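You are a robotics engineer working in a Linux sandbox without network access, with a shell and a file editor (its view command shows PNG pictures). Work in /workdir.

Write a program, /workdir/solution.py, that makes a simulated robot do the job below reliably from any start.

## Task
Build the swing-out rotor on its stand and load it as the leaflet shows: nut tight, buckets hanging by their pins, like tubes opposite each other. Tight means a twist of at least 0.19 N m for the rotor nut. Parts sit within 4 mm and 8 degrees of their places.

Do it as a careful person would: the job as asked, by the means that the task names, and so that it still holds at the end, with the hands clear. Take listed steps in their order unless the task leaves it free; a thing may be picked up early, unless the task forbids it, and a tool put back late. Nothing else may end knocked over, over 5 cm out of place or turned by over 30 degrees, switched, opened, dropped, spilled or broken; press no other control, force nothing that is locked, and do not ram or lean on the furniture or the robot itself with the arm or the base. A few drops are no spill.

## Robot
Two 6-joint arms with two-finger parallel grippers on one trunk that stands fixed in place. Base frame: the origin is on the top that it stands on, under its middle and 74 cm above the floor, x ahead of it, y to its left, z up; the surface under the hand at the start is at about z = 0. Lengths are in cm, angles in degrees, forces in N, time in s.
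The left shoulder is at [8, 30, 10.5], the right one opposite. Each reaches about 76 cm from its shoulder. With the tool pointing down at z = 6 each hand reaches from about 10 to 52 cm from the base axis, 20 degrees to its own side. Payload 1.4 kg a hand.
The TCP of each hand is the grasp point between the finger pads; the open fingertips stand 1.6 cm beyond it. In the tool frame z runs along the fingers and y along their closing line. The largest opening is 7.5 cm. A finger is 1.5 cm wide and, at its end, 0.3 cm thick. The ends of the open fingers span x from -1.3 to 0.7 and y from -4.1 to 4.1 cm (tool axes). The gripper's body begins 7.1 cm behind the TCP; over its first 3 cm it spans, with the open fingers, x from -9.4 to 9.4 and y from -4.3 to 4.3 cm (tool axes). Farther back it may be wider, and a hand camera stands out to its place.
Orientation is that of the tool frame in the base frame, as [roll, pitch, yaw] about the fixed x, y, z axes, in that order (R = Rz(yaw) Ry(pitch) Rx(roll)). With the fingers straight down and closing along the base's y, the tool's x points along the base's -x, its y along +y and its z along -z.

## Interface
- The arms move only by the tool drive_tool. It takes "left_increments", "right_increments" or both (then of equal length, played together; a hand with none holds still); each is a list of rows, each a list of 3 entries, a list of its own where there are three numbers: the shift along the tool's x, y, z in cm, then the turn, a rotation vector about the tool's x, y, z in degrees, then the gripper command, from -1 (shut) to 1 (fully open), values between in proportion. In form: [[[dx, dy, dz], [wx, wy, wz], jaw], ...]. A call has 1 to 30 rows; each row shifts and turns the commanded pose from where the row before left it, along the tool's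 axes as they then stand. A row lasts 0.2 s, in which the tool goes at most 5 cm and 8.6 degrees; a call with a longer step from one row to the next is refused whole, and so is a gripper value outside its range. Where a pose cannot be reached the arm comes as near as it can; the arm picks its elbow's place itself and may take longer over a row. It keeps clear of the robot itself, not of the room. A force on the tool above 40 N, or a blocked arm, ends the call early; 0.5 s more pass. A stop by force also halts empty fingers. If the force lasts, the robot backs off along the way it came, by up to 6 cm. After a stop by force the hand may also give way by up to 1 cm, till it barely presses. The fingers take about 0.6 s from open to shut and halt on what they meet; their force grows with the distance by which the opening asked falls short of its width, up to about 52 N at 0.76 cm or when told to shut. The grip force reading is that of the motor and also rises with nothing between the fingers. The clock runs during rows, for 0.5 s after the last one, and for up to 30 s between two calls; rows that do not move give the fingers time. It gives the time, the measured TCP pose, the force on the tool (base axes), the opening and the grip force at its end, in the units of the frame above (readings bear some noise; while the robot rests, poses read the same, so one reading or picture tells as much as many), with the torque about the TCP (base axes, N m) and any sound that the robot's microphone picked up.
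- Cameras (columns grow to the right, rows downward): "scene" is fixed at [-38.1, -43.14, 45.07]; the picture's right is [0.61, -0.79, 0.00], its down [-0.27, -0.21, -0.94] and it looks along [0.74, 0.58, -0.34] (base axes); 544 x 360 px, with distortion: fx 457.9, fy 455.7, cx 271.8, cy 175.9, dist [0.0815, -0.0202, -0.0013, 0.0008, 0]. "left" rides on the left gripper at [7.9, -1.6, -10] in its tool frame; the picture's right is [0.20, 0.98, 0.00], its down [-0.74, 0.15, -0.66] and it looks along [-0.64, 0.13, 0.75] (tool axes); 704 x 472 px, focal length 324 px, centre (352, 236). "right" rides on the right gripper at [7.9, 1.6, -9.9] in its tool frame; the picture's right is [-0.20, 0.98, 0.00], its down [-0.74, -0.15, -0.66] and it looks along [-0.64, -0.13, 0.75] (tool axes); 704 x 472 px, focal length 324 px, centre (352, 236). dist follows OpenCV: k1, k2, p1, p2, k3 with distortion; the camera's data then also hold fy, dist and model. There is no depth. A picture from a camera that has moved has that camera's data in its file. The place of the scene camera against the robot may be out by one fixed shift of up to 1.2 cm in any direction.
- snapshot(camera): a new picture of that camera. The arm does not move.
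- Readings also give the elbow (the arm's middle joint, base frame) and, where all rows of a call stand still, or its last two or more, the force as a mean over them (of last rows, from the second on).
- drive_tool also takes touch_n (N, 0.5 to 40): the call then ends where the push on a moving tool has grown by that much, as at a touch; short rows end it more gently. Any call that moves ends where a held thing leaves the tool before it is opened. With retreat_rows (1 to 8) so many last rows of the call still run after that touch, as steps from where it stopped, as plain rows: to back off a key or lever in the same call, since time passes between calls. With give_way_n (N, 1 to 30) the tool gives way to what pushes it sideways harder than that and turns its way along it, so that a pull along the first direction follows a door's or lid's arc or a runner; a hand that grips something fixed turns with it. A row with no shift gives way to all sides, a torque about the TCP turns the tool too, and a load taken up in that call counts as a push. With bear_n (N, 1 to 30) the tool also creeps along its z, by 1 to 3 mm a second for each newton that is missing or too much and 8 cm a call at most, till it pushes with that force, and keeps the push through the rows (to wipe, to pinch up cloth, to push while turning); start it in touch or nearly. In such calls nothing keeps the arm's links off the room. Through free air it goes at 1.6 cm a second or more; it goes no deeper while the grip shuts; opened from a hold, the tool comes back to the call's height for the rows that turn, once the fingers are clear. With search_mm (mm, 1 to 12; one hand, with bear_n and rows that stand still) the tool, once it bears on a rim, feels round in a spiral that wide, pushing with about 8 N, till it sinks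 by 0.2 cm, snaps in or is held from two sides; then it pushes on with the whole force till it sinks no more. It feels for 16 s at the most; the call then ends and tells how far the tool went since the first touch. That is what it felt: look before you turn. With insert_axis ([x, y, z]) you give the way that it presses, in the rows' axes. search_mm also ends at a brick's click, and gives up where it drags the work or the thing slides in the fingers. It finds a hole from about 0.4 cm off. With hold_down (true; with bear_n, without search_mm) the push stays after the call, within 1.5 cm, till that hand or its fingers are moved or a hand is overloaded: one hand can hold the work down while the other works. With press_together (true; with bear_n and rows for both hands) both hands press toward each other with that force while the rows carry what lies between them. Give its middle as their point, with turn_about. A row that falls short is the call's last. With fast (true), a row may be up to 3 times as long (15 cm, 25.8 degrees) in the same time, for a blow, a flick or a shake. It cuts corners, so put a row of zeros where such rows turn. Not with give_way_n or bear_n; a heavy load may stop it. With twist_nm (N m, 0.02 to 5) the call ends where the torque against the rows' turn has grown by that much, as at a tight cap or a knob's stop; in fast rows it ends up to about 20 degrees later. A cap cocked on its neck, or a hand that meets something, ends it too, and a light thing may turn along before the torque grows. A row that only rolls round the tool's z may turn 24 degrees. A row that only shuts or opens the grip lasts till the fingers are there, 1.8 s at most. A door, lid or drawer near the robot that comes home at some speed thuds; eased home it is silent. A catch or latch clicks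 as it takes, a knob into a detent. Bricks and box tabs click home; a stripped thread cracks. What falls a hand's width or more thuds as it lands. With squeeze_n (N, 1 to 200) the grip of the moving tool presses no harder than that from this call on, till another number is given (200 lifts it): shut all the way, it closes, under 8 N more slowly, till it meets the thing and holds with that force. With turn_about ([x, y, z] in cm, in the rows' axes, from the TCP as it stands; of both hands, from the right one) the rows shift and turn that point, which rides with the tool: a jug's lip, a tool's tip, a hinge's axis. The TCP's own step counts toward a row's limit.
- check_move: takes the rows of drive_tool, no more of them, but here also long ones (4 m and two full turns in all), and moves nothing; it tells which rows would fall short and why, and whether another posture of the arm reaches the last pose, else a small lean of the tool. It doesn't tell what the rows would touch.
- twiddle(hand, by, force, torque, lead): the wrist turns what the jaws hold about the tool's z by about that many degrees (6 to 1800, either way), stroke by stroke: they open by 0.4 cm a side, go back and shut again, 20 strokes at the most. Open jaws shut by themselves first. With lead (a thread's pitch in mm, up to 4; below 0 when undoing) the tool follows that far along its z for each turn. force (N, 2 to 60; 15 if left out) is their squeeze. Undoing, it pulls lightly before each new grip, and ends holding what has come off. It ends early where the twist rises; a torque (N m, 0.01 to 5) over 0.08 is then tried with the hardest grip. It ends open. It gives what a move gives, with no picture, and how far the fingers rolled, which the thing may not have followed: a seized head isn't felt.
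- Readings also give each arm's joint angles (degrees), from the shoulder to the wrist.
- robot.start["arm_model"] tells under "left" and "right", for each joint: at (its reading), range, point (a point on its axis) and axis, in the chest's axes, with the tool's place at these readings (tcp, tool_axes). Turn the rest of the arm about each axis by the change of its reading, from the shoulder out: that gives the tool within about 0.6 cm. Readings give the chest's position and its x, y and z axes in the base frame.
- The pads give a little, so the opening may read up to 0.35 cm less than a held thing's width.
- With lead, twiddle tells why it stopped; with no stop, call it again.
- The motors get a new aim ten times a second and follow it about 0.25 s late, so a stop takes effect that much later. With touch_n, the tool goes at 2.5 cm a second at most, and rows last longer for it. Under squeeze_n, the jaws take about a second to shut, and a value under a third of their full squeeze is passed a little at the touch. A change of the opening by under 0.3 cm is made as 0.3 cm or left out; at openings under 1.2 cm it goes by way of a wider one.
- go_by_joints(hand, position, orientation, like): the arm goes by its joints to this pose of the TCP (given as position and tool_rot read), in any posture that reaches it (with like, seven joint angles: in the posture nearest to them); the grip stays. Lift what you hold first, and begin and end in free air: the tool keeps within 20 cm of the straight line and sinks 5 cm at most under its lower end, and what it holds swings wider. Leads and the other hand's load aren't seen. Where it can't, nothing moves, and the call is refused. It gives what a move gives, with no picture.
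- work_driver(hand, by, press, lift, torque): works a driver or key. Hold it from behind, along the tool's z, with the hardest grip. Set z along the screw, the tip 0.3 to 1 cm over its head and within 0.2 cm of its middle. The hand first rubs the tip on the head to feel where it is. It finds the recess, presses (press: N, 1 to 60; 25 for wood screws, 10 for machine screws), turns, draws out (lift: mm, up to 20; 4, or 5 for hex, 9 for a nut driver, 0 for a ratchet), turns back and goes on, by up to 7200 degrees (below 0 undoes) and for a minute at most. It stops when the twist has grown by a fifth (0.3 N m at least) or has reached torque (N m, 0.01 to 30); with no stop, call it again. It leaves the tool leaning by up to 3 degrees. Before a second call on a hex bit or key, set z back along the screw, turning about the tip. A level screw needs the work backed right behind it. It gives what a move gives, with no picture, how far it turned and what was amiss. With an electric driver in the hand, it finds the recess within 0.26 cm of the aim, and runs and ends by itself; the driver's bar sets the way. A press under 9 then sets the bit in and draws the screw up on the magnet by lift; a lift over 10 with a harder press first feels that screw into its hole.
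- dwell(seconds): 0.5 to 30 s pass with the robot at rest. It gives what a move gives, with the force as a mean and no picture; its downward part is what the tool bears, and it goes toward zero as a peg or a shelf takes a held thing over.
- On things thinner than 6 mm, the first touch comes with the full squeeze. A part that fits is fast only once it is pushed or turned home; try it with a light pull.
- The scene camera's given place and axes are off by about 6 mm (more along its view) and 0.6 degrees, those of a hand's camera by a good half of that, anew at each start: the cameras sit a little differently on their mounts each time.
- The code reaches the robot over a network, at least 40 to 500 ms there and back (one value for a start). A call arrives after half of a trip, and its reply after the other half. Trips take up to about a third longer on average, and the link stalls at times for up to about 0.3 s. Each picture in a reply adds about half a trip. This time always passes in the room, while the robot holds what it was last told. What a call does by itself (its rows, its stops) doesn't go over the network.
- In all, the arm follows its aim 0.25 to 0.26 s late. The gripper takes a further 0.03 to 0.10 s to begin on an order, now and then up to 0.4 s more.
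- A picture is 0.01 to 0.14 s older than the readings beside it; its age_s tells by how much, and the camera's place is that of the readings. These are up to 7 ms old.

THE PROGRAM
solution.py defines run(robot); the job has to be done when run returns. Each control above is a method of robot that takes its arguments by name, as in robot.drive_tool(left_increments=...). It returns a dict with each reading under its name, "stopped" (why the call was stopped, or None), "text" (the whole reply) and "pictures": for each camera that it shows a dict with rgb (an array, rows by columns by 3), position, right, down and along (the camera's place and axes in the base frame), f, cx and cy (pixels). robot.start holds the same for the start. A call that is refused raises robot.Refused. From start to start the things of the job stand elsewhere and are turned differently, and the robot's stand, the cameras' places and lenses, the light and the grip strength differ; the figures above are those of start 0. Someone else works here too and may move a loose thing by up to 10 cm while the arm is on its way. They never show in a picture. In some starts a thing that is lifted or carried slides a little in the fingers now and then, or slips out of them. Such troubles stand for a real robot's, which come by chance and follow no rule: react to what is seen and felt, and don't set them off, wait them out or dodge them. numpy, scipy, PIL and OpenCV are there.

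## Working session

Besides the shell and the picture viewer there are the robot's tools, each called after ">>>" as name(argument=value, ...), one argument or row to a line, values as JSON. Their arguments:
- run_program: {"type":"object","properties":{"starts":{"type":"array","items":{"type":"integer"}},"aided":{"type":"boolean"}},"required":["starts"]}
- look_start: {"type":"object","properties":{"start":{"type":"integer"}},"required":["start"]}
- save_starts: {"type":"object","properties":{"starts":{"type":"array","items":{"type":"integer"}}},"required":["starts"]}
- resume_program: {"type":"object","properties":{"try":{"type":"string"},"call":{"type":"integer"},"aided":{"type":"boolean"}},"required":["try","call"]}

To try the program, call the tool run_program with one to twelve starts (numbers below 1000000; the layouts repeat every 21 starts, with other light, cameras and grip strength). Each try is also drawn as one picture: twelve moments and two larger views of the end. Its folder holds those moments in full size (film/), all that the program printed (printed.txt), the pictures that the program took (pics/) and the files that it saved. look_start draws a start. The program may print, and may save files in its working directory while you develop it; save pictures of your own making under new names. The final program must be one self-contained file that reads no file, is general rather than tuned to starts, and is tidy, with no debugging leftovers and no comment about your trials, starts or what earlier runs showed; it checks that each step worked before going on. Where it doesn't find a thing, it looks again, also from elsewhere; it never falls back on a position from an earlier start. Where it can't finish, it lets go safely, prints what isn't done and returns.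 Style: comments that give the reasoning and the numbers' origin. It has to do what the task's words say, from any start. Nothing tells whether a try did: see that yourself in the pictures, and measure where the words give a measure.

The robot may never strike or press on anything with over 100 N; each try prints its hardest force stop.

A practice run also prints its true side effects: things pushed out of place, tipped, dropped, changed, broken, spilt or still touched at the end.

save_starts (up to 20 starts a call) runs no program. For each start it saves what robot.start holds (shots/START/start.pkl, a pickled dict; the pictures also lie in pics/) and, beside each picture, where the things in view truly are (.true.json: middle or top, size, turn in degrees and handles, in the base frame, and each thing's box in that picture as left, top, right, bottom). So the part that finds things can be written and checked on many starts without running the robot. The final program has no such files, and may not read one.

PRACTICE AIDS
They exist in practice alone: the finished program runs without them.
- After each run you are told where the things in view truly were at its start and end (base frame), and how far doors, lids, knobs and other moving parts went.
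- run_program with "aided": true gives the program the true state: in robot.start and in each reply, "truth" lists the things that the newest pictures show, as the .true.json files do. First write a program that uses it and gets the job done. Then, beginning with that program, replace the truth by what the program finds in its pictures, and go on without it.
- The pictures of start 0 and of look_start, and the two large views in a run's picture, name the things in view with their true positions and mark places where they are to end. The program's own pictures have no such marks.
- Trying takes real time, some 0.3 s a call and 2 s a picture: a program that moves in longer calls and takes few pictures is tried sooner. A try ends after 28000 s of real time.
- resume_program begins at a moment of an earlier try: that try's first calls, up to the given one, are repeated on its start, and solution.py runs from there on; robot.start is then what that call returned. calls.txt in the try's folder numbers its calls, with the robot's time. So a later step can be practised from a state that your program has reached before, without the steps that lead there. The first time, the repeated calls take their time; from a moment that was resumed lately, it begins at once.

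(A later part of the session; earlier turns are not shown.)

```bash
cd /workdir && cat src/g_arm.py src/h_plan.py
```

```text
# ---------------------------------------------------------------------------- moving an arm

class Arm(Hand):
    """Drives one arm through true poses."""

    # A swing that dies away leaves each joint in the middle of its band of friction.
    SHAKE = np.repeat((2.0, -1.5, 1.1, -0.8, 0.5, -0.25, 0.0), 2)
    SHAKE_AXES = unit(np.array(list(itertools.product((1, 2, 3), range(-3, 4), range(-3, 4))), float))
    DROP = 1.2  # the last stretch of every approach leads down, so that friction acts alike

    def __init__(self, robot, side):
        super().__init__(robot.start, side)
        self.robot = robot
        self.aim = self.read  # the commanded pose, which the rows' increments add to
        self.lag = np.zeros(6)  # by how much the aim must lead, coming down; in outward_axes()
        self.opening, self.squeeze = OPEN, 200
        self.gap = robot.start[side + "_finger_gap"]
        self.load = None
        self.parked = False

    def take_in(self, reply):
        self.reply = reply
        self.read, self.gap = self.pose_in(reply), reply[self.side + "_finger_gap"]
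        self.twist = reply[self.side + "_ft_torque"][2]  # about the vertical

    def begin(self):
        """The commanded pose is not told, so this sets it: a little over the present one."""
        start, aim = self.robot.start, raised(self.read, 2.0)
        try:
            self.take_in(self.robot.go_by_joints(hand=self.side, position=aim[:3, 3].tolist(),
                                                 orientation=start[self.side + "_tool_rot"],
                                                 like=start[self.side + "_joint angles"]))
            self.aim = self.read if self.reply["stopped"] else aim
        except self.robot.Refused:
            pass  # then it is within a centimetre of the reading, which arrive() makes up for

    def rows(self, aims):
        steps = inv(np.array([self.aim, *aims[:-1]])) @ np.array(aims)
        jaw = float(2 * self.opening / OPEN - 1)
        return {self.side + "_increments": [[step[:3, 3].tolist(), rotvec(step).tolist(), jaw]
                                            for step in steps]}

    def reaches(self, tool):
        """Asks the robot, which keeps a margin of its own from its body."""
        return "fall short" not in self.robot.check_move(**self.rows(self.aims_for([tool])))["text"]

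    def play(self, aims):
        """Commands one pose a row. Returns why the robot stopped early, if it did."""
        self.parked = False
        for first in range(0, len(aims), 30):
            part = aims[first:first + 30]
            try:
                self.take_in(self.robot.drive_tool(**self.rows(part), squeeze_n=self.squeeze))
            except self.robot.Refused as refusal:
                return str(refusal)
            self.aim = part[-1]
            if self.reply["stopped"] or "out of reach" in self.reply["text"]:
                self.aim = self.read
                return self.reply["stopped"] or "out of reach"
        return None

    def outward_axes(self, tools):
        """Turns a step in axes that swing with the arm (x outward, z up) into the base's axes."""
        x, y, _ = (tools[..., :3, 3] - self.linkage.base).T
        return in_axes(rot(np.multiply.outer(np.degrees(np.arctan2(y, x)), EZ)))

    def aims_for(self, tools):
        reads = self.to_read(np.array(tools))
        steps = self.outward_axes(reads) @ self.lag
        return pose(reads[:, :3, 3] + steps[:, :3], rot(steps[:, 3:]) @ reads[:, :3, :3])

    def run(self, aims):
        """Plays aims, with further rows between those too far apart, and comes to rest."""
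        aims = [self.aim, *aims]
        stopped = self.play([*(aim for pair in zip(aims, aims[1:]) for aim in between(*pair, 4, 8)),
                             aims[-1]])
        if self.load and not self.holds():
            raise Trouble(f"the {self.load.shape.name} has slipped out of the fingers")
        if stopped:
            raise Trouble(f"the {self.side} arm was stopped: {stopped}")

    def holds(self):
        """Whether the load is still between the fingers, if only by a narrower part of it."""
        return self.gap > 0.55 * GRIPS[self.load.shape].width

    def follow(self, tools, opening=None):
        self.opening = self.opening if opening is None else opening
        self.run(self.aims_for(tools))
        if norm(self.true()[:3, 3] - tools[-1][:3, 3]) > 2.5:
            self.aim = self.read
            raise Trouble(f"the {self.side} arm fell short")
        # Over hundreds of calls the sum of the increments drifts from the robot's own by some
        # millimetres. In free air the reading is unbiased, so the sum is drawn toward it.
        tcp = self.aim[:3, 3]
        self.aim = nudged(self.aim, 0.2 * step_between(self.aim, self.read, tcp), tcp)

    def rise(self, height):
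        """Moves straight up; slowly at first, while a part may still be in its hole."""
        self.run(raised(self.aim, np.r_[np.arange(0.3, height, 0.9), height]))

    def sink(self, depth):
        self.run(raised(self.aim, np.linspace(0, -depth, int(abs(depth) / 0.4) + 3)[1:]))

    def set_opening(self, opening):
        self.opening = min(opening, OPEN)
        self.run([self.aim])

    def shut(self, squeeze):
        self.squeeze, self.opening = squeeze, 0.0
        self.run([self.aim] * 2)

    def shake(self, aim, pivot, amounts):
        """Aims that swing about the pivot, round the axis that stirs all joints best."""
        joints = lever(pivot - aim[:3, 3]) @ self.effects(aim[None])[0, :, :6]
        swing = self.linkage.solve(aim[None])[2][0, 1]  # the shoulder's axis
        axes = self.SHAKE_AXES @ np.array([swing, np.cross(swing, EZ), EZ])
        stir = abs(np.linalg.pinv(joints, 1e-3)[:, 3:] @ axes.T).min(0)
        axis = axes[stir.argmax()] * min(0.8 / stir.max(), 1.8)
        return [about(pivot, amount * axis) @ aim for amount in amounts]

    def arrive(self, goal, pivot, within, tries=4):
        """Comes down to a pose until the pivot, which rides with the tool, is that near its place."""
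        miss = step_between(self.true(), goal, pivot)
        for attempt in range(tries):
            aim = self.aims_for([goal])[0]
            top = raised(aim, self.DROP)
            above = raised(self.aim, max(top[2, 3] - self.aim[2, 3], 0))
            # A small miss is mended without the swing, which scatters by half a millimetre itself.
            rough = norm(miss[:2]) > 0.22 or norm(miss[3:]) > 1.3
            swing = self.shake(top, pivot + self.DROP * EZ, self.SHAKE) if rough else []
            self.run([above, top, *swing, *raised(aim, self.DROP * np.array([0.7, 0.4, 0.2, 0.07, 0]))])
            miss = step_between(self.true(), goal, pivot)
            self.lag += self.outward_axes(goal).T @ lever(goal[:3, 3] - pivot) @ miss
            if norm(self.lag[:3]) > 2.0 or norm(self.lag[3:]) > 5:  # more than friction does
                self.lag = np.zeros(6)
                raise Trouble(f"the {self.side} hand is held back")
            if norm(miss[:3] * (1, 1, 0.4)) < within and norm(miss[3:]) < 0.6 + 6 * within:
                return
# ---------------------------------------------------------------------------- planning

# Balls that fill a finger, as (x, distance outward from the pad, z, radius), and the hand behind.
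FINGER_BALLS = np.array([(x, out, z, radius) for xs, out, z, radius in (
    ((-0.5, 0.35), 0.1, 1.2, 0.3), ((-1.2, -0.4, 0.35), 0.15, 0.3, 0.42),
    ((-2.0, -0.9, 0.2), 0.25, -1.0, 0.6), ((-3.1, -1.6, 0.0), 0.5, -2.5, 0.85),
    ((-5.2, -2.8, -0.3), 0.85, -4.2, 1.2), ((-7.5, -4.2, -0.7), 1.3, -6.1, 1.55)) for x in xs])
BODY_BALLS = np.array([(x, y, -9.0, 2.4) for x in (-7.2, -4.4, -1.6) for y in (-2.4, 2.4)]
                      + [(-4.4, 0, -13, 3.5), (-4.4, 0, -17, 3.8), (-8, 0, -17, 3.5), (3, 0, -12, 2)])
PAD = np.array([-0.1, 0, 0.9])  # the point of the pads that is set on a part's axis
ARM_FOOT = Shape("foot", 2, 5.6, 14.5).drum(5.6, 0, 14.5)
MAST = Shape("mast", 1, 10.0, 70.0).drum(5.2, 0, 10).box((-10, -3, 0), (1.5, 3, 70))
MAST_PLACE = (-2, 0, 0)  # the robot's camera mast, between the arms
YAWS, PITCHES = np.arange(0, 360, 10.0), np.arange(-12, 73, 6.0)
LYING_PITCHES = np.arange(-42, 49, 6.0)
PARKED = (55, 21, 22, 0, 18)
SLACK = 1.5  # by this much the fingers open wider than a part


def mirrored(arm, posture):
    """A posture of the left arm, as Planner.posture() gives it, for either arm."""
    return np.array(posture, float) * (1 if arm.side == "left" else (-1, 1, 1, -1, 1))


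def grips_on(shape, frame):
    """Tool poses that hold a part by its head, for each of YAWS (from its own) and PITCHES.

    If it lies: with its head ahead of the hand or behind it, for each of LYING_PITCHES.
    """
    axis = frame[:3, 2]
    if lies(frame):
        axes = hand_axes(math.degrees(math.atan2(axis[1], axis[0])) + np.c_[[0, 180]], LYING_PITCHES)
    else:
        axes = hand_axes(yaw_of(frame) + YAWS[:, None], PITCHES)
    dip = (axis @ axes @ (PAD - FINGER_OUTLINE[1:4]).T).max(-1)
    pad = frame[:3, 3] + np.multiply.outer(GRIPS[shape].floor + dip, axis)
    return pose(pad - axes @ PAD, axes)


def over_turns(merits, period):
    """For each of YAWS, the best merit among the turns that leave a part looking the same."""
    return np.max([np.roll(merits, k, 0) for k in range(0, len(YAWS), int(period // 10) or 1)], 0)


def load_balls(thing):
    """Balls that fill a held part, in the tool frame."""
    shape = thing.shape
    if shape is ROTOR:
        middles, radius = np.r_[ring(7, 0.6, 8), ring(4.2, 0.6, 8), ring(1.5, 0.6, 4)], 1.2
    else:
        radius = shape.radius + 0.5 * (shape is BUCKET)
        lowest = min(0.8 * radius, shape.height / 2)
        middles = np.outer(np.arange(lowest, shape.height, radius), EZ)
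    return np.c_[carry(thing.local, middles), np.full(len(middles), radius)]


class Planner:
    """Judges poses by reach and by room, and finds ways between them."""

    def __init__(self):
        self.world = None
        self.random = np.random.default_rng(0)

    def balls(self, arm, tools, gap, load=None):
        """Middles and radii of the balls that fill the arm: hand and load first, then links."""
        fingers = [(FINGER_BALLS + (0, gap / 2, 0, 0)) * (1, side, 1, 1) for side in (1, -1)]
        camera = [*arm.eye.mount[:3, 3] - 0.5 * arm.eye.mount[:3, 2], 2.3]
        own = np.vstack([*fingers, BODY_BALLS, camera, *([load_balls(load)] if load else [])])
        joints = arm.linkage.solve(tools)[1]
        links = [joints[:, k] + share * (joints[:, k + 1] - joints[:, k])
                 for k in (1, 2) for share in (0.4, 0.6, 0.8, 1.0)]
        return (np.concatenate([carry(tools, own[:, :3]), np.stack(links, 1)], 1),
                np.r_[own[:, 3], [4.2] * len(links)])

    def room(self, arm, tools, gap, load=None, skip=()):
        """For each tool pose, the least distance of arm and load from everything else."""
        middles, radii = self.balls(arm, tools, gap, load)
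        hand = np.arange(len(radii)) < len(radii) - 8
        apart = np.minimum(middles[..., 2] - radii, 4.0)
        apart[:, :2 * len(FINGER_BALLS)] += 1.0  # the fingers are meant to come near the table
        if self.world.wall is not None:
            apart = np.minimum(apart, -carry(inv(self.world.wall), middles)[..., 1] - radii - 1)
        other = next(each for each in self.world.hands if each is not arm)
        # Each solid with the balls that must clear it, and a margin. The leaflet's place is known
        # less well, and the robot refuses to come within some centimetres of its other arm.
        solids = [(thing.shape, thing.frame, True, 0.6 * (thing.shape is LEAFLET))
                  for thing in self.world.things if thing not in skip and thing is not arm.load]
        solids += [(MAST, pose(MAST_PLACE), True, 0.0),
                   (ARM_FOOT, pose(other.linkage.base * (1, 1, 0)), True, 3.5),
                   (ARM_FOOT, pose(arm.linkage.base * (1, 1, 0)), hand, 0.0)]
        for shape, frame, which, margin in solids:
            reach = math.hypot(shape.radius, shape.height / 2) + radii + margin + 2
            near = which & (norm(middles - carry(frame, shape.middle)) < reach)
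            if near.any():
                distance = shape.distance(carry(inv(frame), middles[near]))
                distance -= np.broadcast_to(radii, near.shape)[near] + margin
                apart[near] = np.minimum(apart[near], distance)
        # One arm moves at a time, while the other is parked.
        other_middles, other_radii = self.balls(other, self.parking(other)[None], 0.0)
        big = other_radii > 1.1
        for middle, radius in zip(other_middles[0, big], other_radii[big]):
            if norm(tools[:, :3, 3] - middle).min() < 35:
                apart = np.minimum(apart, norm(middles - middle) - radii - radius - 4)
        # The hand's camera stands out toward the arm's own links.
        camera = 2 * len(FINGER_BALLS) + len(BODY_BALLS)
        own = norm(middles[:, ~hand] - middles[:, camera, None]).min(1) - 6.0
        own = np.minimum(own, ARM_FOOT.distance(middles[:, camera] - arm.linkage.base * (1, 1, 0)) - 3.3)
        return np.minimum(apart.min(1), own)

    def leeway(self, arm, tools):
        return arm.linkage.leeway(arm.to_read(tools, 1))[0]

    def merit(self, arm, tools, lift, gap, skip):
        """How good each pose is to work at and to leave upward; -inf where it will not do."""
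        shape, tools = tools.shape[:-2], tools.reshape(-1, 4, 4)
        leeway = np.minimum(self.leeway(arm, tools), self.leeway(arm, raised(tools, lift)))
        level = abs(tools[:, 2, 1]) < 0.15  # ways are planned for a level closing line
        room = np.where(level & (leeway > 1.5), 4.0, -1.0)
        for height in (0, 1.2, *np.arange(3, lift, 2.5), lift):
            fit = room > 0.3
            if fit.any():
                room[fit] = np.minimum(room[fit], self.room(arm, raised(tools[fit], height), gap,
                                                            skip=skip))
        outward = unit((tools[:, :3, 3] - arm.linkage.base) * (1, 1, 0))
        askew = np.degrees(np.arccos(np.clip((np.cross(tools[:, :3, 1], EZ) * outward).sum(1), -1, 1)))
        pitch = np.degrees(np.arccos(np.clip(-tools[:, 2, 2], -1, 1)))
        # A steep hand sees a seat best. One in line with a well bent arm moves most truly.
        merit = (2 * np.minimum(room, 1.6) - (pitch / 28) ** 2 - (askew / 70) ** 2
                 - np.maximum(6 - leeway, 0) ** 2 / 2)
        return np.where(room > 0.3, merit, -np.inf).reshape(shape)

    @staticmethod
    def posture(arm, tool):
        """Bearing, distance, height, yaw from the bearing and pitch: the terms of a way."""
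        x, y, _ = tool[:3, 3] - arm.linkage.base
        bearing, (yaw, pitch) = math.degrees(math.atan2(y, x)), hand_angles(tool)
        return np.array([bearing, math.hypot(x, y), tool[2, 3], wrap(yaw - bearing), pitch])

    @staticmethod
    def tools_at(arm, postures):
        bearing, out, height, yaw, pitch = np.array(postures, float).T
        places = arm.linkage.base * (1, 1, 0) + out[:, None] * heading(bearing)
        return pose(places + np.outer(height, EZ), hand_axes(bearing + yaw, pitch))

    def parking(self, arm):
        return self.tools_at(arm, [mirrored(arm, PARKED)])[0]

    @staticmethod
    def leg(start, end):
        """Postures from one to another, a row of at most 2.5 cm and 6 degrees apart."""
        change = end - start
        length = norm(change[:3] * (math.radians(max(start[1], end[1])), 1, 1))
        turn = math.hypot(max(abs(change[0] + change[3]), abs(change[3])), change[4])
        count = int(max(length / 2.5, turn / 6)) + 1
        return start + np.outer(np.arange(1, count + 1) / count, change)

    def route(self, arm, goal, gap):
        """Tool poses that lead to the goal: straight if possible, else higher and farther in."""
        ends = np.array([arm.true(), goal])
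        start, end = (self.posture(arm, tool) for tool in ends)
        end_room = self.room(arm, ends, gap, arm.load) - 0.15
        least_leeway = min(1.5, self.leeway(arm, ends).min() - 0.5)

        def free(legs):
            tools = self.tools_at(arm, np.vstack(legs))
            away = norm(tools[:, None, :3, 3] - ends[:, :3, 3])
            needed = np.minimum((end_room + 0.25 * away).min(1), 1.4)
            good = self.leeway(arm, tools) > least_leeway
            if good.any():
                good[good] = self.room(arm, tools[good], gap, arm.load) > needed[good]
            return [part.all() for part in np.split(good, np.cumsum([len(leg) for leg in legs])[:-1])]

        def grown(paths, count):
            """These paths, and more that go on to a further stop in free air, mostly up and in."""
            stems = [paths[k] for k in self.random.integers(len(paths), size=count)]
            last = np.array([stem[-1] for stem in stems])
            rise, back, unwind, tip = self.random.random((4, count)) ** np.c_[[0.8, 2.5, 2, 2]]
            _, out, height, yaw, pitch = last.T
            tried = last + np.c_[0 * out, back * (20 - out), rise * np.maximum(4, 30 - height),
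                                 -unwind * yaw, tip * (38 - pitch)]
            if len(paths) > 1 or count > 12:  # the easy ways have failed, so feel round nearer by
                tried += (last - tried) * self.random.random((count, 1)) ** 2
                tried += self.random.normal(0, (5, 3, 0.5, 5, 5), (count, 5))
            fine = free([self.leg(*pair) for pair in zip(last, tried)])
            return paths + [[*stem, stop] for stem, stop, good in zip(stems, tried, fine) if good]

        def along(path):
            return np.vstack([self.leg(*pair) for pair in zip(path, path[1:])])

        outs, backs = [[start]], [[end]]
        for count in (12, 40, 80, 160, 160, None):
            pairs = list(itertools.product(outs, backs))
            pairs = [pairs[k] for k in self.random.permutation(len(pairs))[:170]]
            fine = free([self.leg(out[-1], back[-1]) for out, back in pairs])
            ways = [along(out + back[::-1]) for out, back in itertools.compress(pairs, fine)]
            if ways:
                return [*self.tools_at(arm, min(ways, key=len))[:-1], goal]
            if count:
                outs, backs = grown(outs, count), grown(backs, count)
        raise NoWay(f"no free way for the {arm.side} arm")
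```

```bash
cd /workdir && cat src/i_look.py src/e_kin.py
```

```text
# ---------------------------------------------------------------------------- looking

# Postures for looking round, as Planner.posture() gives them for the left arm. On the near ring
# the fingertips stay over the tallest parts (12.5 cm) and well short of the leaflet.
NEAR_RING, FAR_RING = (17, 16.5, 0, 4), (27, 21, 0, 14)
NEAR_BEARINGS = {"left": (-15, -50, -85, 20, 60, 105), "right": (0, -45, -90, -20, 45)}
FAR_BEARINGS = {"left": (75, 42, 12, -18, -50), "right": (10, -22, -55)}
BACKLASH = spread(0.2, 0.4)  # the play in the joints shifts a hand by some millimetres, unread
ASKEW = spread(0.35, 4)  # a part that may not have gone right into its seat


def slacks_of(thing):
    """How a thing can have moved since it was seen last, in its own axes; the likelier way first."""
    if isinstance(thing.parent, Hand):  # it can slide and turn in the plane of the pads
        to_own = in_axes(thing.local).T @ lever(thing.local[:3, 3] - PAD)
        return [to_own @ spread((0.35, 0.04, 0.35), (0.7, 6, 1.5)) @ to_own.T]
    if thing.seat:
        return [play_of(thing.shape) if thing.checked else ASKEW]
    if thing.shape is STAND:
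        return [spread((0.5, 0.5, 0.1), (0.2, 0.2, 0)), spread(0, (0, 0, 6))]
    return [resting(thing.shape, thing.frame, 0.5, 0.12)]


class Lookout:
    """Keeps the map up to date, and moves the arms through it."""

    def __init__(self, robot):
        self.robot = robot
        self.arms = [Arm(robot, side) for side in ("left", "right")]
        self.world = None
        self.planner = Planner()
        self.last_seen = {}

    def snapshot(self, arm):
        return Picture(self.robot.snapshot(camera=arm.side)["pictures"][arm.side], arm)

    def survey(self):
        """Looks round with both hands, learns their errors and maps the table."""
        pictures = []
        for arm in self.arms:  # nothing is known yet, so straight up and in, then along the ring
            arm.begin()
            here = self.planner.posture(arm, arm.read)
            way = [here, (here[0], here[1], 16, here[3], 8), (here[0], 24, 19, 0, 12)]
            for k, posture in enumerate([*((b, *NEAR_RING) for b in NEAR_BEARINGS[arm.side]), PARKED]):
                way.append(mirrored(arm, posture))
                legs = [self.planner.leg(*np.array(pair)) for pair in zip(way, way[1:])]
                arm.follow(self.planner.tools_at(arm, np.vstack(legs)), OPEN if k < 3 else 0.0)
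                way = way[-1:]
                pictures.append(self.snapshot(arm))
                if k < 3:
                    arm.eye.calibrate(pictures[-1])
            arm.parked = True
        self.map_from(pictures)
        for arm in self.arms:
            for bearing in FAR_BEARINGS[arm.side]:
                goal = self.planner.tools_at(arm, [mirrored(arm, (bearing, *FAR_RING))])
                if self.planner.room(arm, goal, 0.0)[0] > 3:
                    self.move(arm, goal[0])
                    pictures.append(self.snapshot(arm))
        self.map_from(pictures)

    def go_through(self, pictures, shapes):
        """Measures the known things in these pictures, and adds those of these kinds that are new."""
        world = self.world
        for thing in world.things:
            thing.merit = 0.0
        for picture in pictures:
            world.begin(picture)
            for thing in world.in_view(picture, 75):
                seen = world.measure(picture, [thing], picture.hand.rest, [BACKLASH])
                thing.merit += 0 if seen is None else 1 if seen else -0.7
                if seen and not shapes:
                    world.turn(picture, thing)
            for shape in shapes:
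                world.discover(picture, shape)
            picture.colours.clear()
        for shape in PARTS:
            for rank, thing in enumerate(sorted(world.of(shape), key=lambda thing: -thing.merit)):
                if thing.merit <= 0 or rank >= shape.count + bool(shapes):
                    world.things.remove(thing)

    def learn_errors(self, pictures):
        """Begins a map with the parts that can't be mistaken. Tells how well the pictures agree."""
        self.world = self.planner.world = Map(self.arms)
        self.go_through(pictures, (SLEEVE, BUCKET, STAND))
        return sum(thing.merit - 1 for thing in self.world.things)

    def map_from(self, pictures):
        """Makes the map afresh from these pictures."""
        postures = [arm.read for arm in self.arms]
        for arm in self.arms:
            own = [picture for picture in pictures if picture.hand is arm]
            for picture in own:
                picture.mask_hand()
            tints = sorted((picture.greenest() for picture in own), key=sum)
            arm.eye.table_tint = np.median(tints[:len(tints) * 2 // 3], 0)
        # A wrong fit among the first would mislead all later ones, so several orders are tried.
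        orders = [pictures, pictures[::-1], pictures[1::2] + pictures[::2]]
        self.learn_errors(max(orders, key=self.learn_errors))
        world = self.world
        world.things.clear()
        world.find_leaflet(pictures)
        self.go_through(pictures, PARTS)
        self.go_through(pictures, ())
        self.place_rack()
        world.table = world.from_above(pictures, TABLE)
        world.find_wall()
        for arm, read in zip(self.arms, postures):
            arm.read = read

    def place_rack(self):
        """The rack is not looked for: its tubes stand in a row along its middle."""
        tubes = [tube for tube in self.world.of(*TUBES) if not tube.parent and not lies(tube.frame)]
        if len(tubes) == 4:
            places = np.array([tube.place * (1, 1, 0) for tube in tubes])
            row = np.linalg.svd(places - places.mean(0))[2][0]
            frame = upright(places.mean(0), math.degrees(math.atan2(row[1], row[0])))
            rack = self.world.of(RACK) or [self.world.add(RACK, frame, spread(0, 0))]
            rack[0].local = frame

    def lose(self, thing):
        self.last_seen[thing.shape] = thing.place
        self.world.things.remove(thing)

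    def missing(self):
        return [shape for shape in PARTS if len(self.world.of(shape)) < shape.count]

    def look(self, arm, *wanted):
        """Takes a picture and measures all in it. Tells for each wanted thing if it was seen."""
        world, picture = self.world, self.snapshot(arm)
        world.begin(picture)
        things = [thing for thing in world.in_view(picture, 45) if thing.shape is not LEAFLET]
        # All that stands is first laid on the picture together, and then the stand with its load:
        # many edges at once don't catch on their neighbours, as those of one part may.
        at_rest = [thing for thing in things if not isinstance(thing.parent, Hand)]
        if len(at_rest) > 1:
            world.measure(picture, at_rest, arm.rest, [BACKLASH])
        seated = [thing for thing in things if thing.checked]
        seen = {}
        if seated:
            stand = seated[0].bearers[-1]
            seen[stand] = world.measure(picture, [stand, *seated], stand.slot, slacks_of(stand))
        for thing in things:
            sought = thing in wanted and not thing.checked
            if thing in seen:
                world.measure(picture, [thing])
            else:
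                seen[thing] = world.measure(picture, [thing], thing.slot, slacks_of(thing), sought)
            if seen[thing]:
                thing.merit = 1.0
                world.turn(picture, thing)
            elif seen[thing] is False and thing.shape is STAND:
                world.find_again(picture, thing)
            elif seen[thing] is False and not thing.parent:
                # It may only be hidden by an arm, unless the bare table shows in its place.
                bare = picture.share_of(TABLE, thing.frame[None], thing.shape.inside)[0] > 0.4
                thing.merit = min(thing.merit, 1) - 0.6 * bare - 1.1 * sought
                if thing.merit < 0:
                    self.lose(thing)
        for shape in self.missing():
            world.discover(picture, shape, fallen=True)
        self.place_rack()
        return [seen.get(thing) for thing in wanted]

    def move(self, arm, goal, opening=None):
        """Takes an arm to a pose by a free way, once the other one is out of the way."""
        for other in self.arms:
            if other is not arm:
                self.park(other)
        self.travel(arm, goal, opening)

    def travel(self, arm, goal, opening=None):
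        gap = arm.gap if opening is None else max(arm.gap, opening)
        arm.follow(self.planner.route(arm, goal, gap), opening)

    def park(self, arm):
        if not arm.parked:
            self.travel(arm, self.planner.parking(arm))
            arm.parked = True

    def viewpoints(self):
        """Arms and tool poses to look from, over all that stands."""
        found = []
        for arm in self.arms:
            tools = self.planner.tools_at(arm, [
                mirrored(arm, (bearing, out, height, yaw, pitch))
                for bearing in range(-105, 121, 15) for yaw in (-75, -35, 0, 35, 75)
                for out, height, pitch in ((16, 16.5, 5), (26, 17, 6), (27, 22, 18), (37, 19, 22),
                                           (47, 19, 36))])
            tools = tools[self.planner.leeway(arm, tools) > 2]
            found += [(arm, tool) for tool in tools[self.planner.room(arm, tools, 0.0) > 1.5]]
        return found

    def search(self, shapes):
        """Looks for missing parts, each time from where most of the likely places are in view.

        Tells if all parts of these kinds are then in the map.
        """
        if not set(shapes) & set(self.missing()):
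            return True
        spots = TABLE_GRID[(TABLE_GRID % 2 == 0).all(1) & (self.world.table.ravel() > -0.9)]
        chance = 0.02 + sum(np.exp(-(norm(spots - self.last_seen[shape] * (1, 1, 0)) / 14) ** 2)
                            for shape in shapes if shape in self.last_seen)
        chance = chance * np.where(norm(spots - (25, 15, 0)) < 52, 1, 0.1)
        views, clear = self.viewpoints(), []
        for arm, tool in views:  # the camera sees 47 by 36 degrees to a side; its hand hides the top
            x, y, z = carry(inv(tool @ arm.eye.mount), spots).T
            clear.append((abs(x) < 0.95 * z) & (y > -0.62 * z) & (y < 0.6 * z)
                         & ((y < -0.1 * z) | (abs(x) > 0.4 * z)) & (z < 42))
        clear = np.array(clear, np.float32)
        for _ in range(18):
            best = (clear @ chance).argmax()
            chance, clear[best] = chance * (1 - 0.75 * clear[best]), 0
            try:
                self.move(*views[best], 0.0)
            except NoWay:
                continue
            self.look(views[best][0])
            if not set(shapes) & set(self.missing()):
                return True
        return False
class Linkage:
    """An arm's geometry, from the robot's own arm model."""

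    def __init__(self, start, side):
        model = start["arm_model"][side]
        real = [0, 1, 3, 4, 5, 6]  # the third of the seven joints is a dummy
        point = np.array(model["point"])[real] + start["chest position"]
        axis = np.array(model["axis"])[real]
        reach = np.linalg.lstsq(np.c_[axis[4], -axis[5]], point[5] - point[4], rcond=None)[0][0]
        wrist = point[4] + reach * axis[4]  # where the last two axes meet
        tcp = np.array(model["tcp"]) + start["chest position"]
        tool_axes = np.array(model["tool_axes"])
        self.base = np.r_[point[0, :2], point[1, 2]]
        self.shoulder_out = norm(point[1] - self.base)
        self.upper, self.fore, self.neck = norm(np.diff([*point[1:4], wrist], axis=0))
        self.wrist_in_tool = tool_axes @ (wrist - tcp)
        self.zero, self.sign = np.zeros(6), np.ones(6)
        angles, _, axes = self.solve(pose(tcp, tool_axes.T)[None])
        self.sign = np.sign((axes[0] * axis).sum(1))
        self.zero = np.array(model["at"])[real] - self.sign * angles[0]
        self.range = np.array(model["range"])[real]

    def solve(self, tools):
        """For each tool pose, elbow up: joint angles, a point on each joint's axis, the axes."""
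        along = tools[:, :3, 2]
        wrist = carry(tools, [self.wrist_in_tool])[:, 0]
        swing = np.degrees(np.arctan2(*(wrist - self.base).T[1::-1]))
        out, side = heading(swing), heading(swing + 90)
        lean = (along * side).sum(1)
        neck = unit(along - lean[:, None] * side)
        shoulder, knuckle = self.base + self.shoulder_out * out, wrist - self.neck * neck
        span = norm(knuckle - shoulder)

        def from_vertical(v):
            return np.arctan2((v * out).sum(1), v[:, 2]) % (2 * math.pi)

        def corner(a, b, opposite):
            return np.arccos(np.clip((a * a + b * b - opposite * opposite) / (2 * a * b), -1, 1))

        lift = from_vertical(knuckle - shoulder) - corner(self.upper, span, self.fore)
        bend = math.pi - corner(self.upper, self.fore, span)
        elbow = shoulder + self.upper * (np.sin(lift)[:, None] * out + np.cos(lift)[:, None] * EZ)
        cross = np.cross(neck, side)
        roll = np.arctan2((np.cross(-cross, tools[:, :3, 0]) * along).sum(1),
                          -(cross * tools[:, :3, 0]).sum(1))
        angles = np.degrees([np.radians(swing), lift, bend, from_vertical(neck) - lift - bend,
                             np.arcsin(np.clip(lean, -1, 1)), roll]).T
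        points = np.stack([self.base + 0 * out, shoulder, elbow, knuckle, wrist, wrist], 1)
        axes = np.stack([EZ + 0 * out, side, side, side, cross, along], 1)
        return self.zero + self.sign * wrap(angles), points, axes

    def leeway(self, tools):
        """Degrees left to the nearest joint limit or to a straight elbow, and the joints' places."""
        angles, points, _ = self.solve(tools)
        left = np.minimum(angles - self.range[:, 0], self.range[:, 1] - angles).min(1)
        bend = self.sign[2] * (angles[:, 2] - self.zero[2])
        # Near a straight elbow 5 degrees of bend give as little room as 1 does elsewhere.
        return np.minimum(left, (bend - 10) / 5), points
```

```bash
cd /workdir && cat tools/show.py | head -40; python3 tools/show.py 033_start61 63 64 65 71 -s 1.0 -w 2 && cat src/b_shapes.py
```

```text
# usage: show.py RUN n1 n2 ... [-s scale] : looks with the map's outlines drawn in
import sys;exec(open('/workdir/tools/env.py').read())
a=sys.argv[1:];opt={}
while len(a)>2 and a[-2].startswith('-'): opt[a[-2]]=a[-1];a=a[:-2]
run=glob.glob('/workdir/runs/%s*'%a[0])[0];sc=float(opt.get('-s',1));crop=int(opt.get('-c',0))
SH={v.name:v for v in list(globals().values()) if isinstance(v,Shape)}
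class H: pass
ims=[]
for n in a[1:]:
    rgb=cv2.imread(run+'/p%03d.png'%int(n))[...,::-1].copy()
    try: d=pickle.load(open(run+'/look%03d.pkl'%int(n),'rb'))
    except Exception: ims.append(cv2.resize(rgb,None,fx=sc,fy=sc)[::-1,::-1]);continue
    h=H();h.eye=H();h.eye.mount=h.eye.given_mount=d['mount'];h.gap=d['gap']
    p=Picture(dict(f=d.get('f',324),cx=352,cy=236,right=EX,down=EY,along=EZ,position=(0,0,0),rgb=rgb),h);p.camera=d['camera'];p.mask_hand()
    im=cv2.resize(rgb,None,fx=sc,fy=sc,interpolation=cv2.INTER_CUBIC);mid=[]
    for i,(name,fr,tk,w) in enumerate(d['things']):
        if name=='rack' and '-r' not in opt: continue
        e,_=p.outline(SH[name],fr,[(SH[o[0]],o[1]) for j,o in enumerate(d['things']) if j!=i],tk) if name!='rack' else (np.array([(x,y,z) for x in(-9,9) for y in(-3.1,3.1) for z in np.linspace(0,7,30)]),0)
        uv=(p.project(carry(fr,e[:,:3]))+0.5)*sc
        if w and not mid and len(uv): mid=[uv.mean(0)]
        if '-n' not in opt:
          for u in uv[::int(opt.get('-e',1))]: cv2.circle(im,(int(u[0]),int(u[1])),0 if sc<2.5 else 1,(0,255,0) if w else (255,0,255),-1)
    if crop:
        c=mid[0] if mid else np.array([300,300])*sc;x,y=np.clip(c-crop/2,0,np.array(im.shape[1::-1])-crop).astype(int);im=im[y:y+crop,x:x+crop]
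    im=np.ascontiguousarray(im[::-1,::-1]);cv2.putText(im,n,(4,16),0,0.6,(255,255,0),2);ims.append(im)
cols=int(opt.get('-w',max(1,min(len(ims),1500//ims[0].shape[1]))))
while len(ims)%cols: ims.append(0*ims[0])
cv2.imwrite('/workdir/pics/show.png',np.vstack([np.hstack(ims[i:i+cols]) for i in range(0,len(ims),cols)])[...,::-1])
# ---------------------------------------------------------------------------- the parts' shapes
# The sizes were measured in close-up pictures of the parts.

def ring(radius, z, count, start=0.0, sweep=360.0):
    return radius * heading(start + sweep * (np.arange(count) + 0.5) / count) + z * EZ


def corners(half_x, half_y, z):
    return [(x * half_x, y * half_y, z) for x, y in ((1, 1), (-1, 1), (-1, -1), (1, -1), (1, 1))]


def slab(start, way, low, high):
    """Where a ray enters and leaves the space between two parallel planes."""
    way = np.where(abs(way) < 1e-9, 1e-9, way)
    a, b = (low - start) / way, (high - start) / way
    return np.minimum(a, b), np.maximum(a, b)


class Shape:
    """A kind of part: its edges, the solids that hide what lies behind it, and its colour."""

    def __init__(self, name, count, radius, height, colour=None, period=0.0, spacing=0.1):
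        self.name, self.count, self.radius, self.height = name, count, radius, height
        self.colour = colour  # ranges of log(R/G), log(B/G) and log(G), against the table's
        self.period = period  # the turn after which it looks the same again; 0 if it is round
        self.spacing = spacing
        self.middle = self.landmark = height / 2 * EZ  # the landmark is what pictures fix best
        self.fixed = np.zeros((0, 7))  # point, tangent, and 1 for an edge that shows the turn
        self.walls, self.drums, self.boxes = [], np.zeros((0, 3)), np.zeros((0, 2, 3))
        self.inside = self.outside = None
        self.axes, self.level = EZ[None], height / 2  # its axis and its middle's height, at rest
        self.fallen = None

    def circle(self, radius, z, frame=np.eye(4), keyed=False):
        points = ring(radius, 0, int(2 * math.pi * radius / self.spacing))
        tangents = unit(np.cross(EZ, points)) @ frame[:3, :3].T
        self.fixed = np.r_[self.fixed, np.c_[carry(frame, points + z * EZ), tangents,
                                             np.full(len(points), keyed)]]
        return self

    def samples(self, a, b, keyed):
        count = max(2, int(norm(b - a) / self.spacing))
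        return np.c_[a + np.outer((np.arange(count) + 0.5) / count, b - a),
                     np.tile([*unit(b - a), keyed], (count, 1))]

    def path(self, points, yaw=0.0):
        points = carry(upright((0, 0, 0), yaw), points)
        self.fixed = np.vstack([self.fixed, *(self.samples(a, b, True)
                                              for a, b in zip(points, points[1:]))])
        return self

    def solid(self, radius, low, high):
        """A round part whose edges are too faint or hidden to be measured."""
        self.drums = np.r_[self.drums, [(radius, low, high)]]
        return self

    def wall(self, radii, heights, frame=np.eye(4), keyed=False):
        """A round wall or a cone, from one radius and height to another."""
        self.walls.append((np.broadcast_to(radii, 2), np.array(heights), frame, keyed))
        return self

    def drum(self, radius, low, high, rims=(True, True)):
        self.wall(radius, (low, high))
        for z in itertools.compress((low, high), rims):
            self.circle(radius, z)
        return self.solid(radius, low, high)

    def box(self, low, high, yaw=0.0):
        ends = carry(upright((0, 0, 0), yaw), [low, high])
        self.boxes = np.r_[self.boxes, [[ends.min(0), ends.max(0)]]]
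        return self

    def probes(self, inside, foot, head, bottom=0.0):
        """Points that show its colour and points that do not, for a view along its own x."""
        sides = [(0, s * (r + 0.55), z) for s in (1, -1)
                 for r, z in np.linspace((foot, bottom), (head, self.height), 5)]
        self.inside = np.vstack([ring(r, z, 8) for r, z in inside])
        self.outside = np.r_[sides, ring(head + 0.7, self.height, 5, -75, 150),
                             ring(foot + 0.7, bottom, 5, 105, 150)]
        return self

    def topples(self, foot, head, inside, colour=None):
        """Tells how it looks when it has fallen over and lies on two rims, each (radius, height)."""
        incline = (head[0] - foot[0]) / (head[1] - foot[1])
        fallen = self.fallen = Shape(self.name, 0, self.radius, self.height, colour or self.colour)
        fallen.probes(inside, foot[0], head[0])
        fallen.outside = np.r_[fallen.outside[:10], np.outer((-2.5, self.height + 2.5), EZ)]
        fallen.axes = unit(ring(1, incline, 36))
        fallen.level = foot[0] + incline * (self.height / 2 - foot[1])
        return self

    def edges(self, eye):
        """The fixed edges, and the outlines of the round walls as seen from the eye."""
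        found = [self.fixed]
        for radii, heights, frame, keyed in self.walls:
            x, y, z = carry(inv(frame), eye)
            at_eye = radii[0] + (z - heights[0]) * (radii[1] - radii[0]) / (heights[1] - heights[0])
            if math.hypot(x, y) > abs(at_eye):
                graze = math.acos(at_eye / math.hypot(x, y))
                for side in heading(np.degrees(math.atan2(y, x) + np.r_[graze, -graze])):
                    ends = np.outer(radii, side) + np.outer(heights, EZ)
                    found.append(self.samples(*carry(frame, ends), keyed))
        return np.vstack(found)

    def hides(self, points, eye, margin):
        """Which points its solids, grown by the margin, hide from the eye."""
        way = eye - points
        radius, low, high = self.drums.T[:, :, None]
        a = (way[:, :2] ** 2).sum(1) + 1e-12
        b = (points[:, :2] * way[:, :2]).sum(1)
        root = b * b - a * ((points[:, :2] ** 2).sum(1) - (radius + margin) ** 2)
        half = np.sqrt(np.maximum(root, 0))
        enter, leave = slab(points[:, 2], way[:, 2], low - margin, high + margin)
        hidden = (np.maximum(np.maximum(enter, (-b - half) / a), 0)
                  < np.minimum(np.minimum(leave, (half - b) / a), 1)).any(0)
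        enter, leave = slab(points, way, self.boxes[:, :1] - margin, self.boxes[:, 1:] + margin)
        return hidden | (np.maximum(enter.max(2), 0) < np.minimum(leave.min(2), 1)).any(0)

    def distance(self, points):
        """How far points in its own frame are from its solids."""
        radius, low, high = self.drums.T[:, :, None]
        beyond = np.stack([norm(points[:, :2]) - radius,
                           np.maximum(low - points[:, 2], points[:, 2] - high)], -1)
        past = np.maximum(self.boxes[:, :1] - points, points - self.boxes[:, 1:])
        return np.r_[norm(np.maximum(beyond, 0)), norm(np.maximum(past, 0))].min(0)


SHOULDER, SHAFT_TOP, STUD_TOP = 6.6, 10.25, 12.5  # heights on the stand
FORK_RADIUS, FORK_FLOOR, PIN_HEIGHT, PIN_RADIUS = 6.36, 0.4, 5.8, 0.3
TUBE_FOOT = 0.6  # the height of a tube's tip in the rack
PALE = ((0.018, 0.09), (0.0, 0.09))  # bare metal is neutral, and the table a little green


def make_stand():
    stand = Shape("stand", 1, 6.2, STUD_TOP, ((-0.14, 0.05), (0.05, 0.24), (-1.6, -0.5)), 90)
    stand.drum(6.2, 0, 1.2).circle(5.8, 1.62).drum(1.28, 2.9, SHOULDER + 0.05, (False, True))
    stand.solid(5.8, 0, 1.6).solid(1.7, 0, 2.3)
    stand.drum(0.375, SHAFT_TOP, STUD_TOP - 0.1, (False, False)).circle(0.3, STUD_TOP)
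    stand.box((-0.67, -0.67, SHOULDER), (0.67, 0.67, SHAFT_TOP))
    for yaw in range(0, 360, 90):
        stand.path([(0.67, 0.67, SHOULDER + 0.05), (0.67, 0.67, SHAFT_TOP)], yaw)
        for z in (SHOULDER + 0.05, SHAFT_TOP):
            stand.path([(0.67, -0.67, z), (0.67, 0.67, z)], yaw)
    stand.inside = np.r_[ring(5.7, 1.2, 16), ring(3, 1.6, 8), ring(0.7, 5.5, 4)]
    stand.outside = np.r_[ring(6.8, 1.4, 6, 20, 70), ring(6.8, 1.4, 6, -90, 70),
                          ring(6.8, 0, 12, 90, 180)]
    return stand


def make_rotor():
    rotor = Shape("rotor", 1, 8.2, 2.6, (*PALE, (-0.55, 0.35)), 90, 0.13)
    rotor.drum(1.78, 1.2, 2.55, (False, False)).circle(1.72, 2.6)
    rotor.box((-3.6, -3.6, 0), (3.6, 3.6, 1.18))
    inside, outside = [], []
    for yaw in range(0, 360, 90):
        rotor.path([(0.725, -0.725, 2.6), (0.725, 0.725, 2.6)], yaw)
        rotor.path([(3.6, -1.9, 1.18), (3.6, 1.9, 1.18)], yaw)
        for y, (x0, x1) in itertools.product((2.455, -2.455), ((3.6, 5.89), (6.83, 7.7))):
            block = np.add(corners((x1 - x0) / 2, 0.358, 1.16), ((x0 + x1) / 2, y, 0))
            rotor.path(block if x0 > 4 else block[[2, 3, 0, 1]], yaw)
            rotor.box((x0, y - 0.35, 0), (x1, y + 0.35, 1.16), yaw)
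        turn = upright((0, 0, 0), yaw)
        inside += [carry(turn, [(x, y, 0.8) for x in (2.6, 4.4, 5.4, 7.2) for y in (2.45, -2.45)])]
        outside += [carry(turn, [(5.2, 0, 0.6), (6.4, 0.9, 0.6), (6.4, -0.9, 0.6), (7.6, 0, 0.6),
                                 (4.5, 4.5, 0.6), (6.5, 4, 0.6), (6.5, -4, 0.6), (9, 2.45, 0.6)])]
    rotor.inside, rotor.outside = np.vstack(inside), np.vstack(outside)
    return rotor


def make_bucket():
    bucket = Shape("bucket", 4, 2.0, 8.0, ((-0.3, 0.3), (-0.3, 0.35), (-9, -0.8)), 180)
    bucket.drum(1.754, 0.1, 5.31, (True, False)).drum(2.0, 5.31, 8.0).circle(1.63, 8.0)
    for side in (90, -90):
        pin = pose(PIN_HEIGHT * EZ, rot(side * EX))
        bucket.wall(0.29, (2.0, 2.9), pin, True).circle(0.29, 2.9, pin, True)
    bucket.box((-0.18, -2.85, PIN_HEIGHT - 0.18), (0.18, 2.85, PIN_HEIGHT + 0.18))
    inside = [(1.3, 0.7), (1.3, 3), (1.5, 5.5), (1.5, 7.7)]
    return bucket.probes(inside, 1.75, 2.0).topples((1.754, 0.1), (2.0, 5.31), inside)


def make_sleeve():
    sleeve = Shape("sleeve", 4, 1.8, 8.6, ((-0.9, -0.18), (0.3, 0.9), (-2, 0.3)))
    sleeve.drum(1.463, 0.2, 7.25, (False, False)).drum(1.8, 7.25, 8.6).circle(0.864, 8.6)
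    inside = [(1.0, 1), (1.0, 3.5), (1.0, 6), (1.35, 8.5)]
    return sleeve.probes(inside, 1.46, 1.8).topples((1.463, 0.2), (1.8, 7.25), inside)


def make_tube(name, filled_to, cap, cap_or_liquid):
    tube = Shape(name, 2, 1.1, 11.9, cap).drum(1.08, 10.69, 11.9).wall((0.24, 0.745), (0, 1.6))
    # The outlines of the clear wall and of the liquid may blur into one, so only a core is solid.
    tube.wall(0.825, (2.0, 10.69)).wall(0.725, (1.8, filled_to)).circle(0.725, filled_to)
    tube.solid(0.6, 1.6, filled_to)
    tube.landmark, tube.level = 11.3 * EZ, tube.level + TUBE_FOOT
    inside, liquid = [(0.85, 10.9), (0.85, 11.7)], [(0.4, 2), (0.4, 4), (0.4, 5.8)]
    tube.topples((0.79, 1.6), (1.08, 10.69), liquid + inside, cap_or_liquid)
    return tube.probes(inside, 1.0, 1.0, bottom=10.7)


def make_leaflet():
    """An easel whose printed face looks along its own -y and leans back by 20 degrees."""
    leaflet = Shape("leaflet", 1, 23.0, 26.5, ((0.032, 0.13), (-0.06, 0.05), (-0.6, 0.7)), 360, 0.4)
    foot, top = np.array([0, -9.65, 0.05]), np.array([0, 0, 26.5])

    def face(across, up):
        return foot + up * (top - foot) + across * EX

    leaflet.path([face(-21, 0.7), face(-21, 0), face(21, 0), face(21, 0.7)])
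    for up in np.arange(0.05, 1, 0.1):
        leaflet.box((-21, -9.65 * (1 - up) + 0.5, 0), (21, 9.65 * (1 - up), 26.5 * up))
    return leaflet


YELLOW, RED = ((0.1, 0.45), (-1.6, -0.4)), ((0.55, 1.7), (-0.45, 0.15))
STAND, ROTOR, LEAFLET = make_stand(), make_rotor(), make_leaflet()
BUCKET, SLEEVE = make_bucket(), make_sleeve()
COLLAR = Shape("collar", 1, 1.7, 1.2, (*YELLOW, (-1.5, 0.1))).drum(1.7, 0, 1.2).circle(1.12, 1.2)
COLLAR.probes([(1.4, 1.2), (1.4, 0.7)], 1.7, 1.7)
WASHER = Shape("washer", 1, 1.5, 0.8, (*PALE, (-0.3, 0.9))).drum(1.5, 0, 0.8).circle(0.42, 0.8)
WASHER.probes([(1.1, 0.8), (0.8, 0.8)], 1.5, 1.5)
NUT = Shape("nut", 1, 1.6, 1.8, (*RED, (-2.4, -0.7))).drum(1.56, 0.6, 1.8).circle(0.39, 1.8)
NUT.solid(1.0, 0, 0.6).probes([(1.1, 1.8), (1.1, 0.9)], 1.6, 1.6, bottom=0.3)
RED_TUBE = make_tube("red tube", 6.2, (*RED, (-1.8, -0.3)),
                     ((0.2, 1.7), (-0.25, 0.2), (-1.8, -0.3)))
YELLOW_TUBE = make_tube("yellow tube", 9.2, (*YELLOW, (-0.7, 0.7)),
                        ((0.1, 0.45), (-1.6, -0.22), (-0.7, 0.7)))
TUBES = (RED_TUBE, YELLOW_TUBE)
TABLE = Shape("table", 1, 0.0, 0.0, ((-0.04, 0.022), (-0.045, 0.035), (-0.7, 0.5)))
RACK = Shape("rack", 1, 9.5, 7.0).box((-9, -3.1, 0), (9, 3.1, 7))
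PARTS = (STAND, SLEEVE, BUCKET, ROTOR, *TUBES, NUT, COLLAR, WASHER)

# How each part is held: its width there, the lowest height on it that the fingertips may reach
# (clear of the table, the rotor's plate, the fork or the bucket's rim), and the squeeze in N.
Grip = collections.namedtuple("Grip", "width floor squeeze")
GRIPS = {COLLAR: Grip(3.4, 0.18, 20), ROTOR: Grip(3.6, 1.38, 35), WASHER: Grip(3.0, 0.14, 20),
         NUT: Grip(3.2, 0.35, 20), BUCKET: Grip(4.0, 6.55, 25), SLEEVE: Grip(3.6, 7.45, 20),
         RED_TUBE: Grip(2.2, 10.3, 14), YELLOW_TUBE: Grip(2.2, 10.3, 14)}

# The fingers in the tool frame, as (x, distance outward from the pad, z).
OPEN = 7.5
FINGER_OUTLINE = np.array([(-3.377, 0, -2.3), (-0.724, 0, 1.392), (0.498, 0, 1.502),
                           (0.65, 0.233, 1.431), (0.74, 0.668, -1.405), (0.851, 2.06, -5.0)])
FINGER_SOLIDS = (np.r_[FINGER_OUTLINE[:5], [(0.75, 0, -2.3)]],
                 np.r_[FINGER_OUTLINE[[0, 4, 5]], [(0.85, 2.45, -6.1), (0.75, 0, -6.8),
                                                   (-9, 0, -6.5), (-4, 2.45, -6.8)]],
                 np.array(list(itertools.product((-7.5, -1), (-4.9, 2.6), (-6.1, -7.5)))))


def on_fingers(points, gap):
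    return [(points + gap / 2 * EY) * (1, side, 1) for side in (1, -1)]


FINGERS = Shape("fingers", 1, 8.0, 0.0, period=360)
FINGERS.path(on_fingers(FINGER_OUTLINE, OPEN)[0]).path(on_fingers(FINGER_OUTLINE, OPEN)[1])
```

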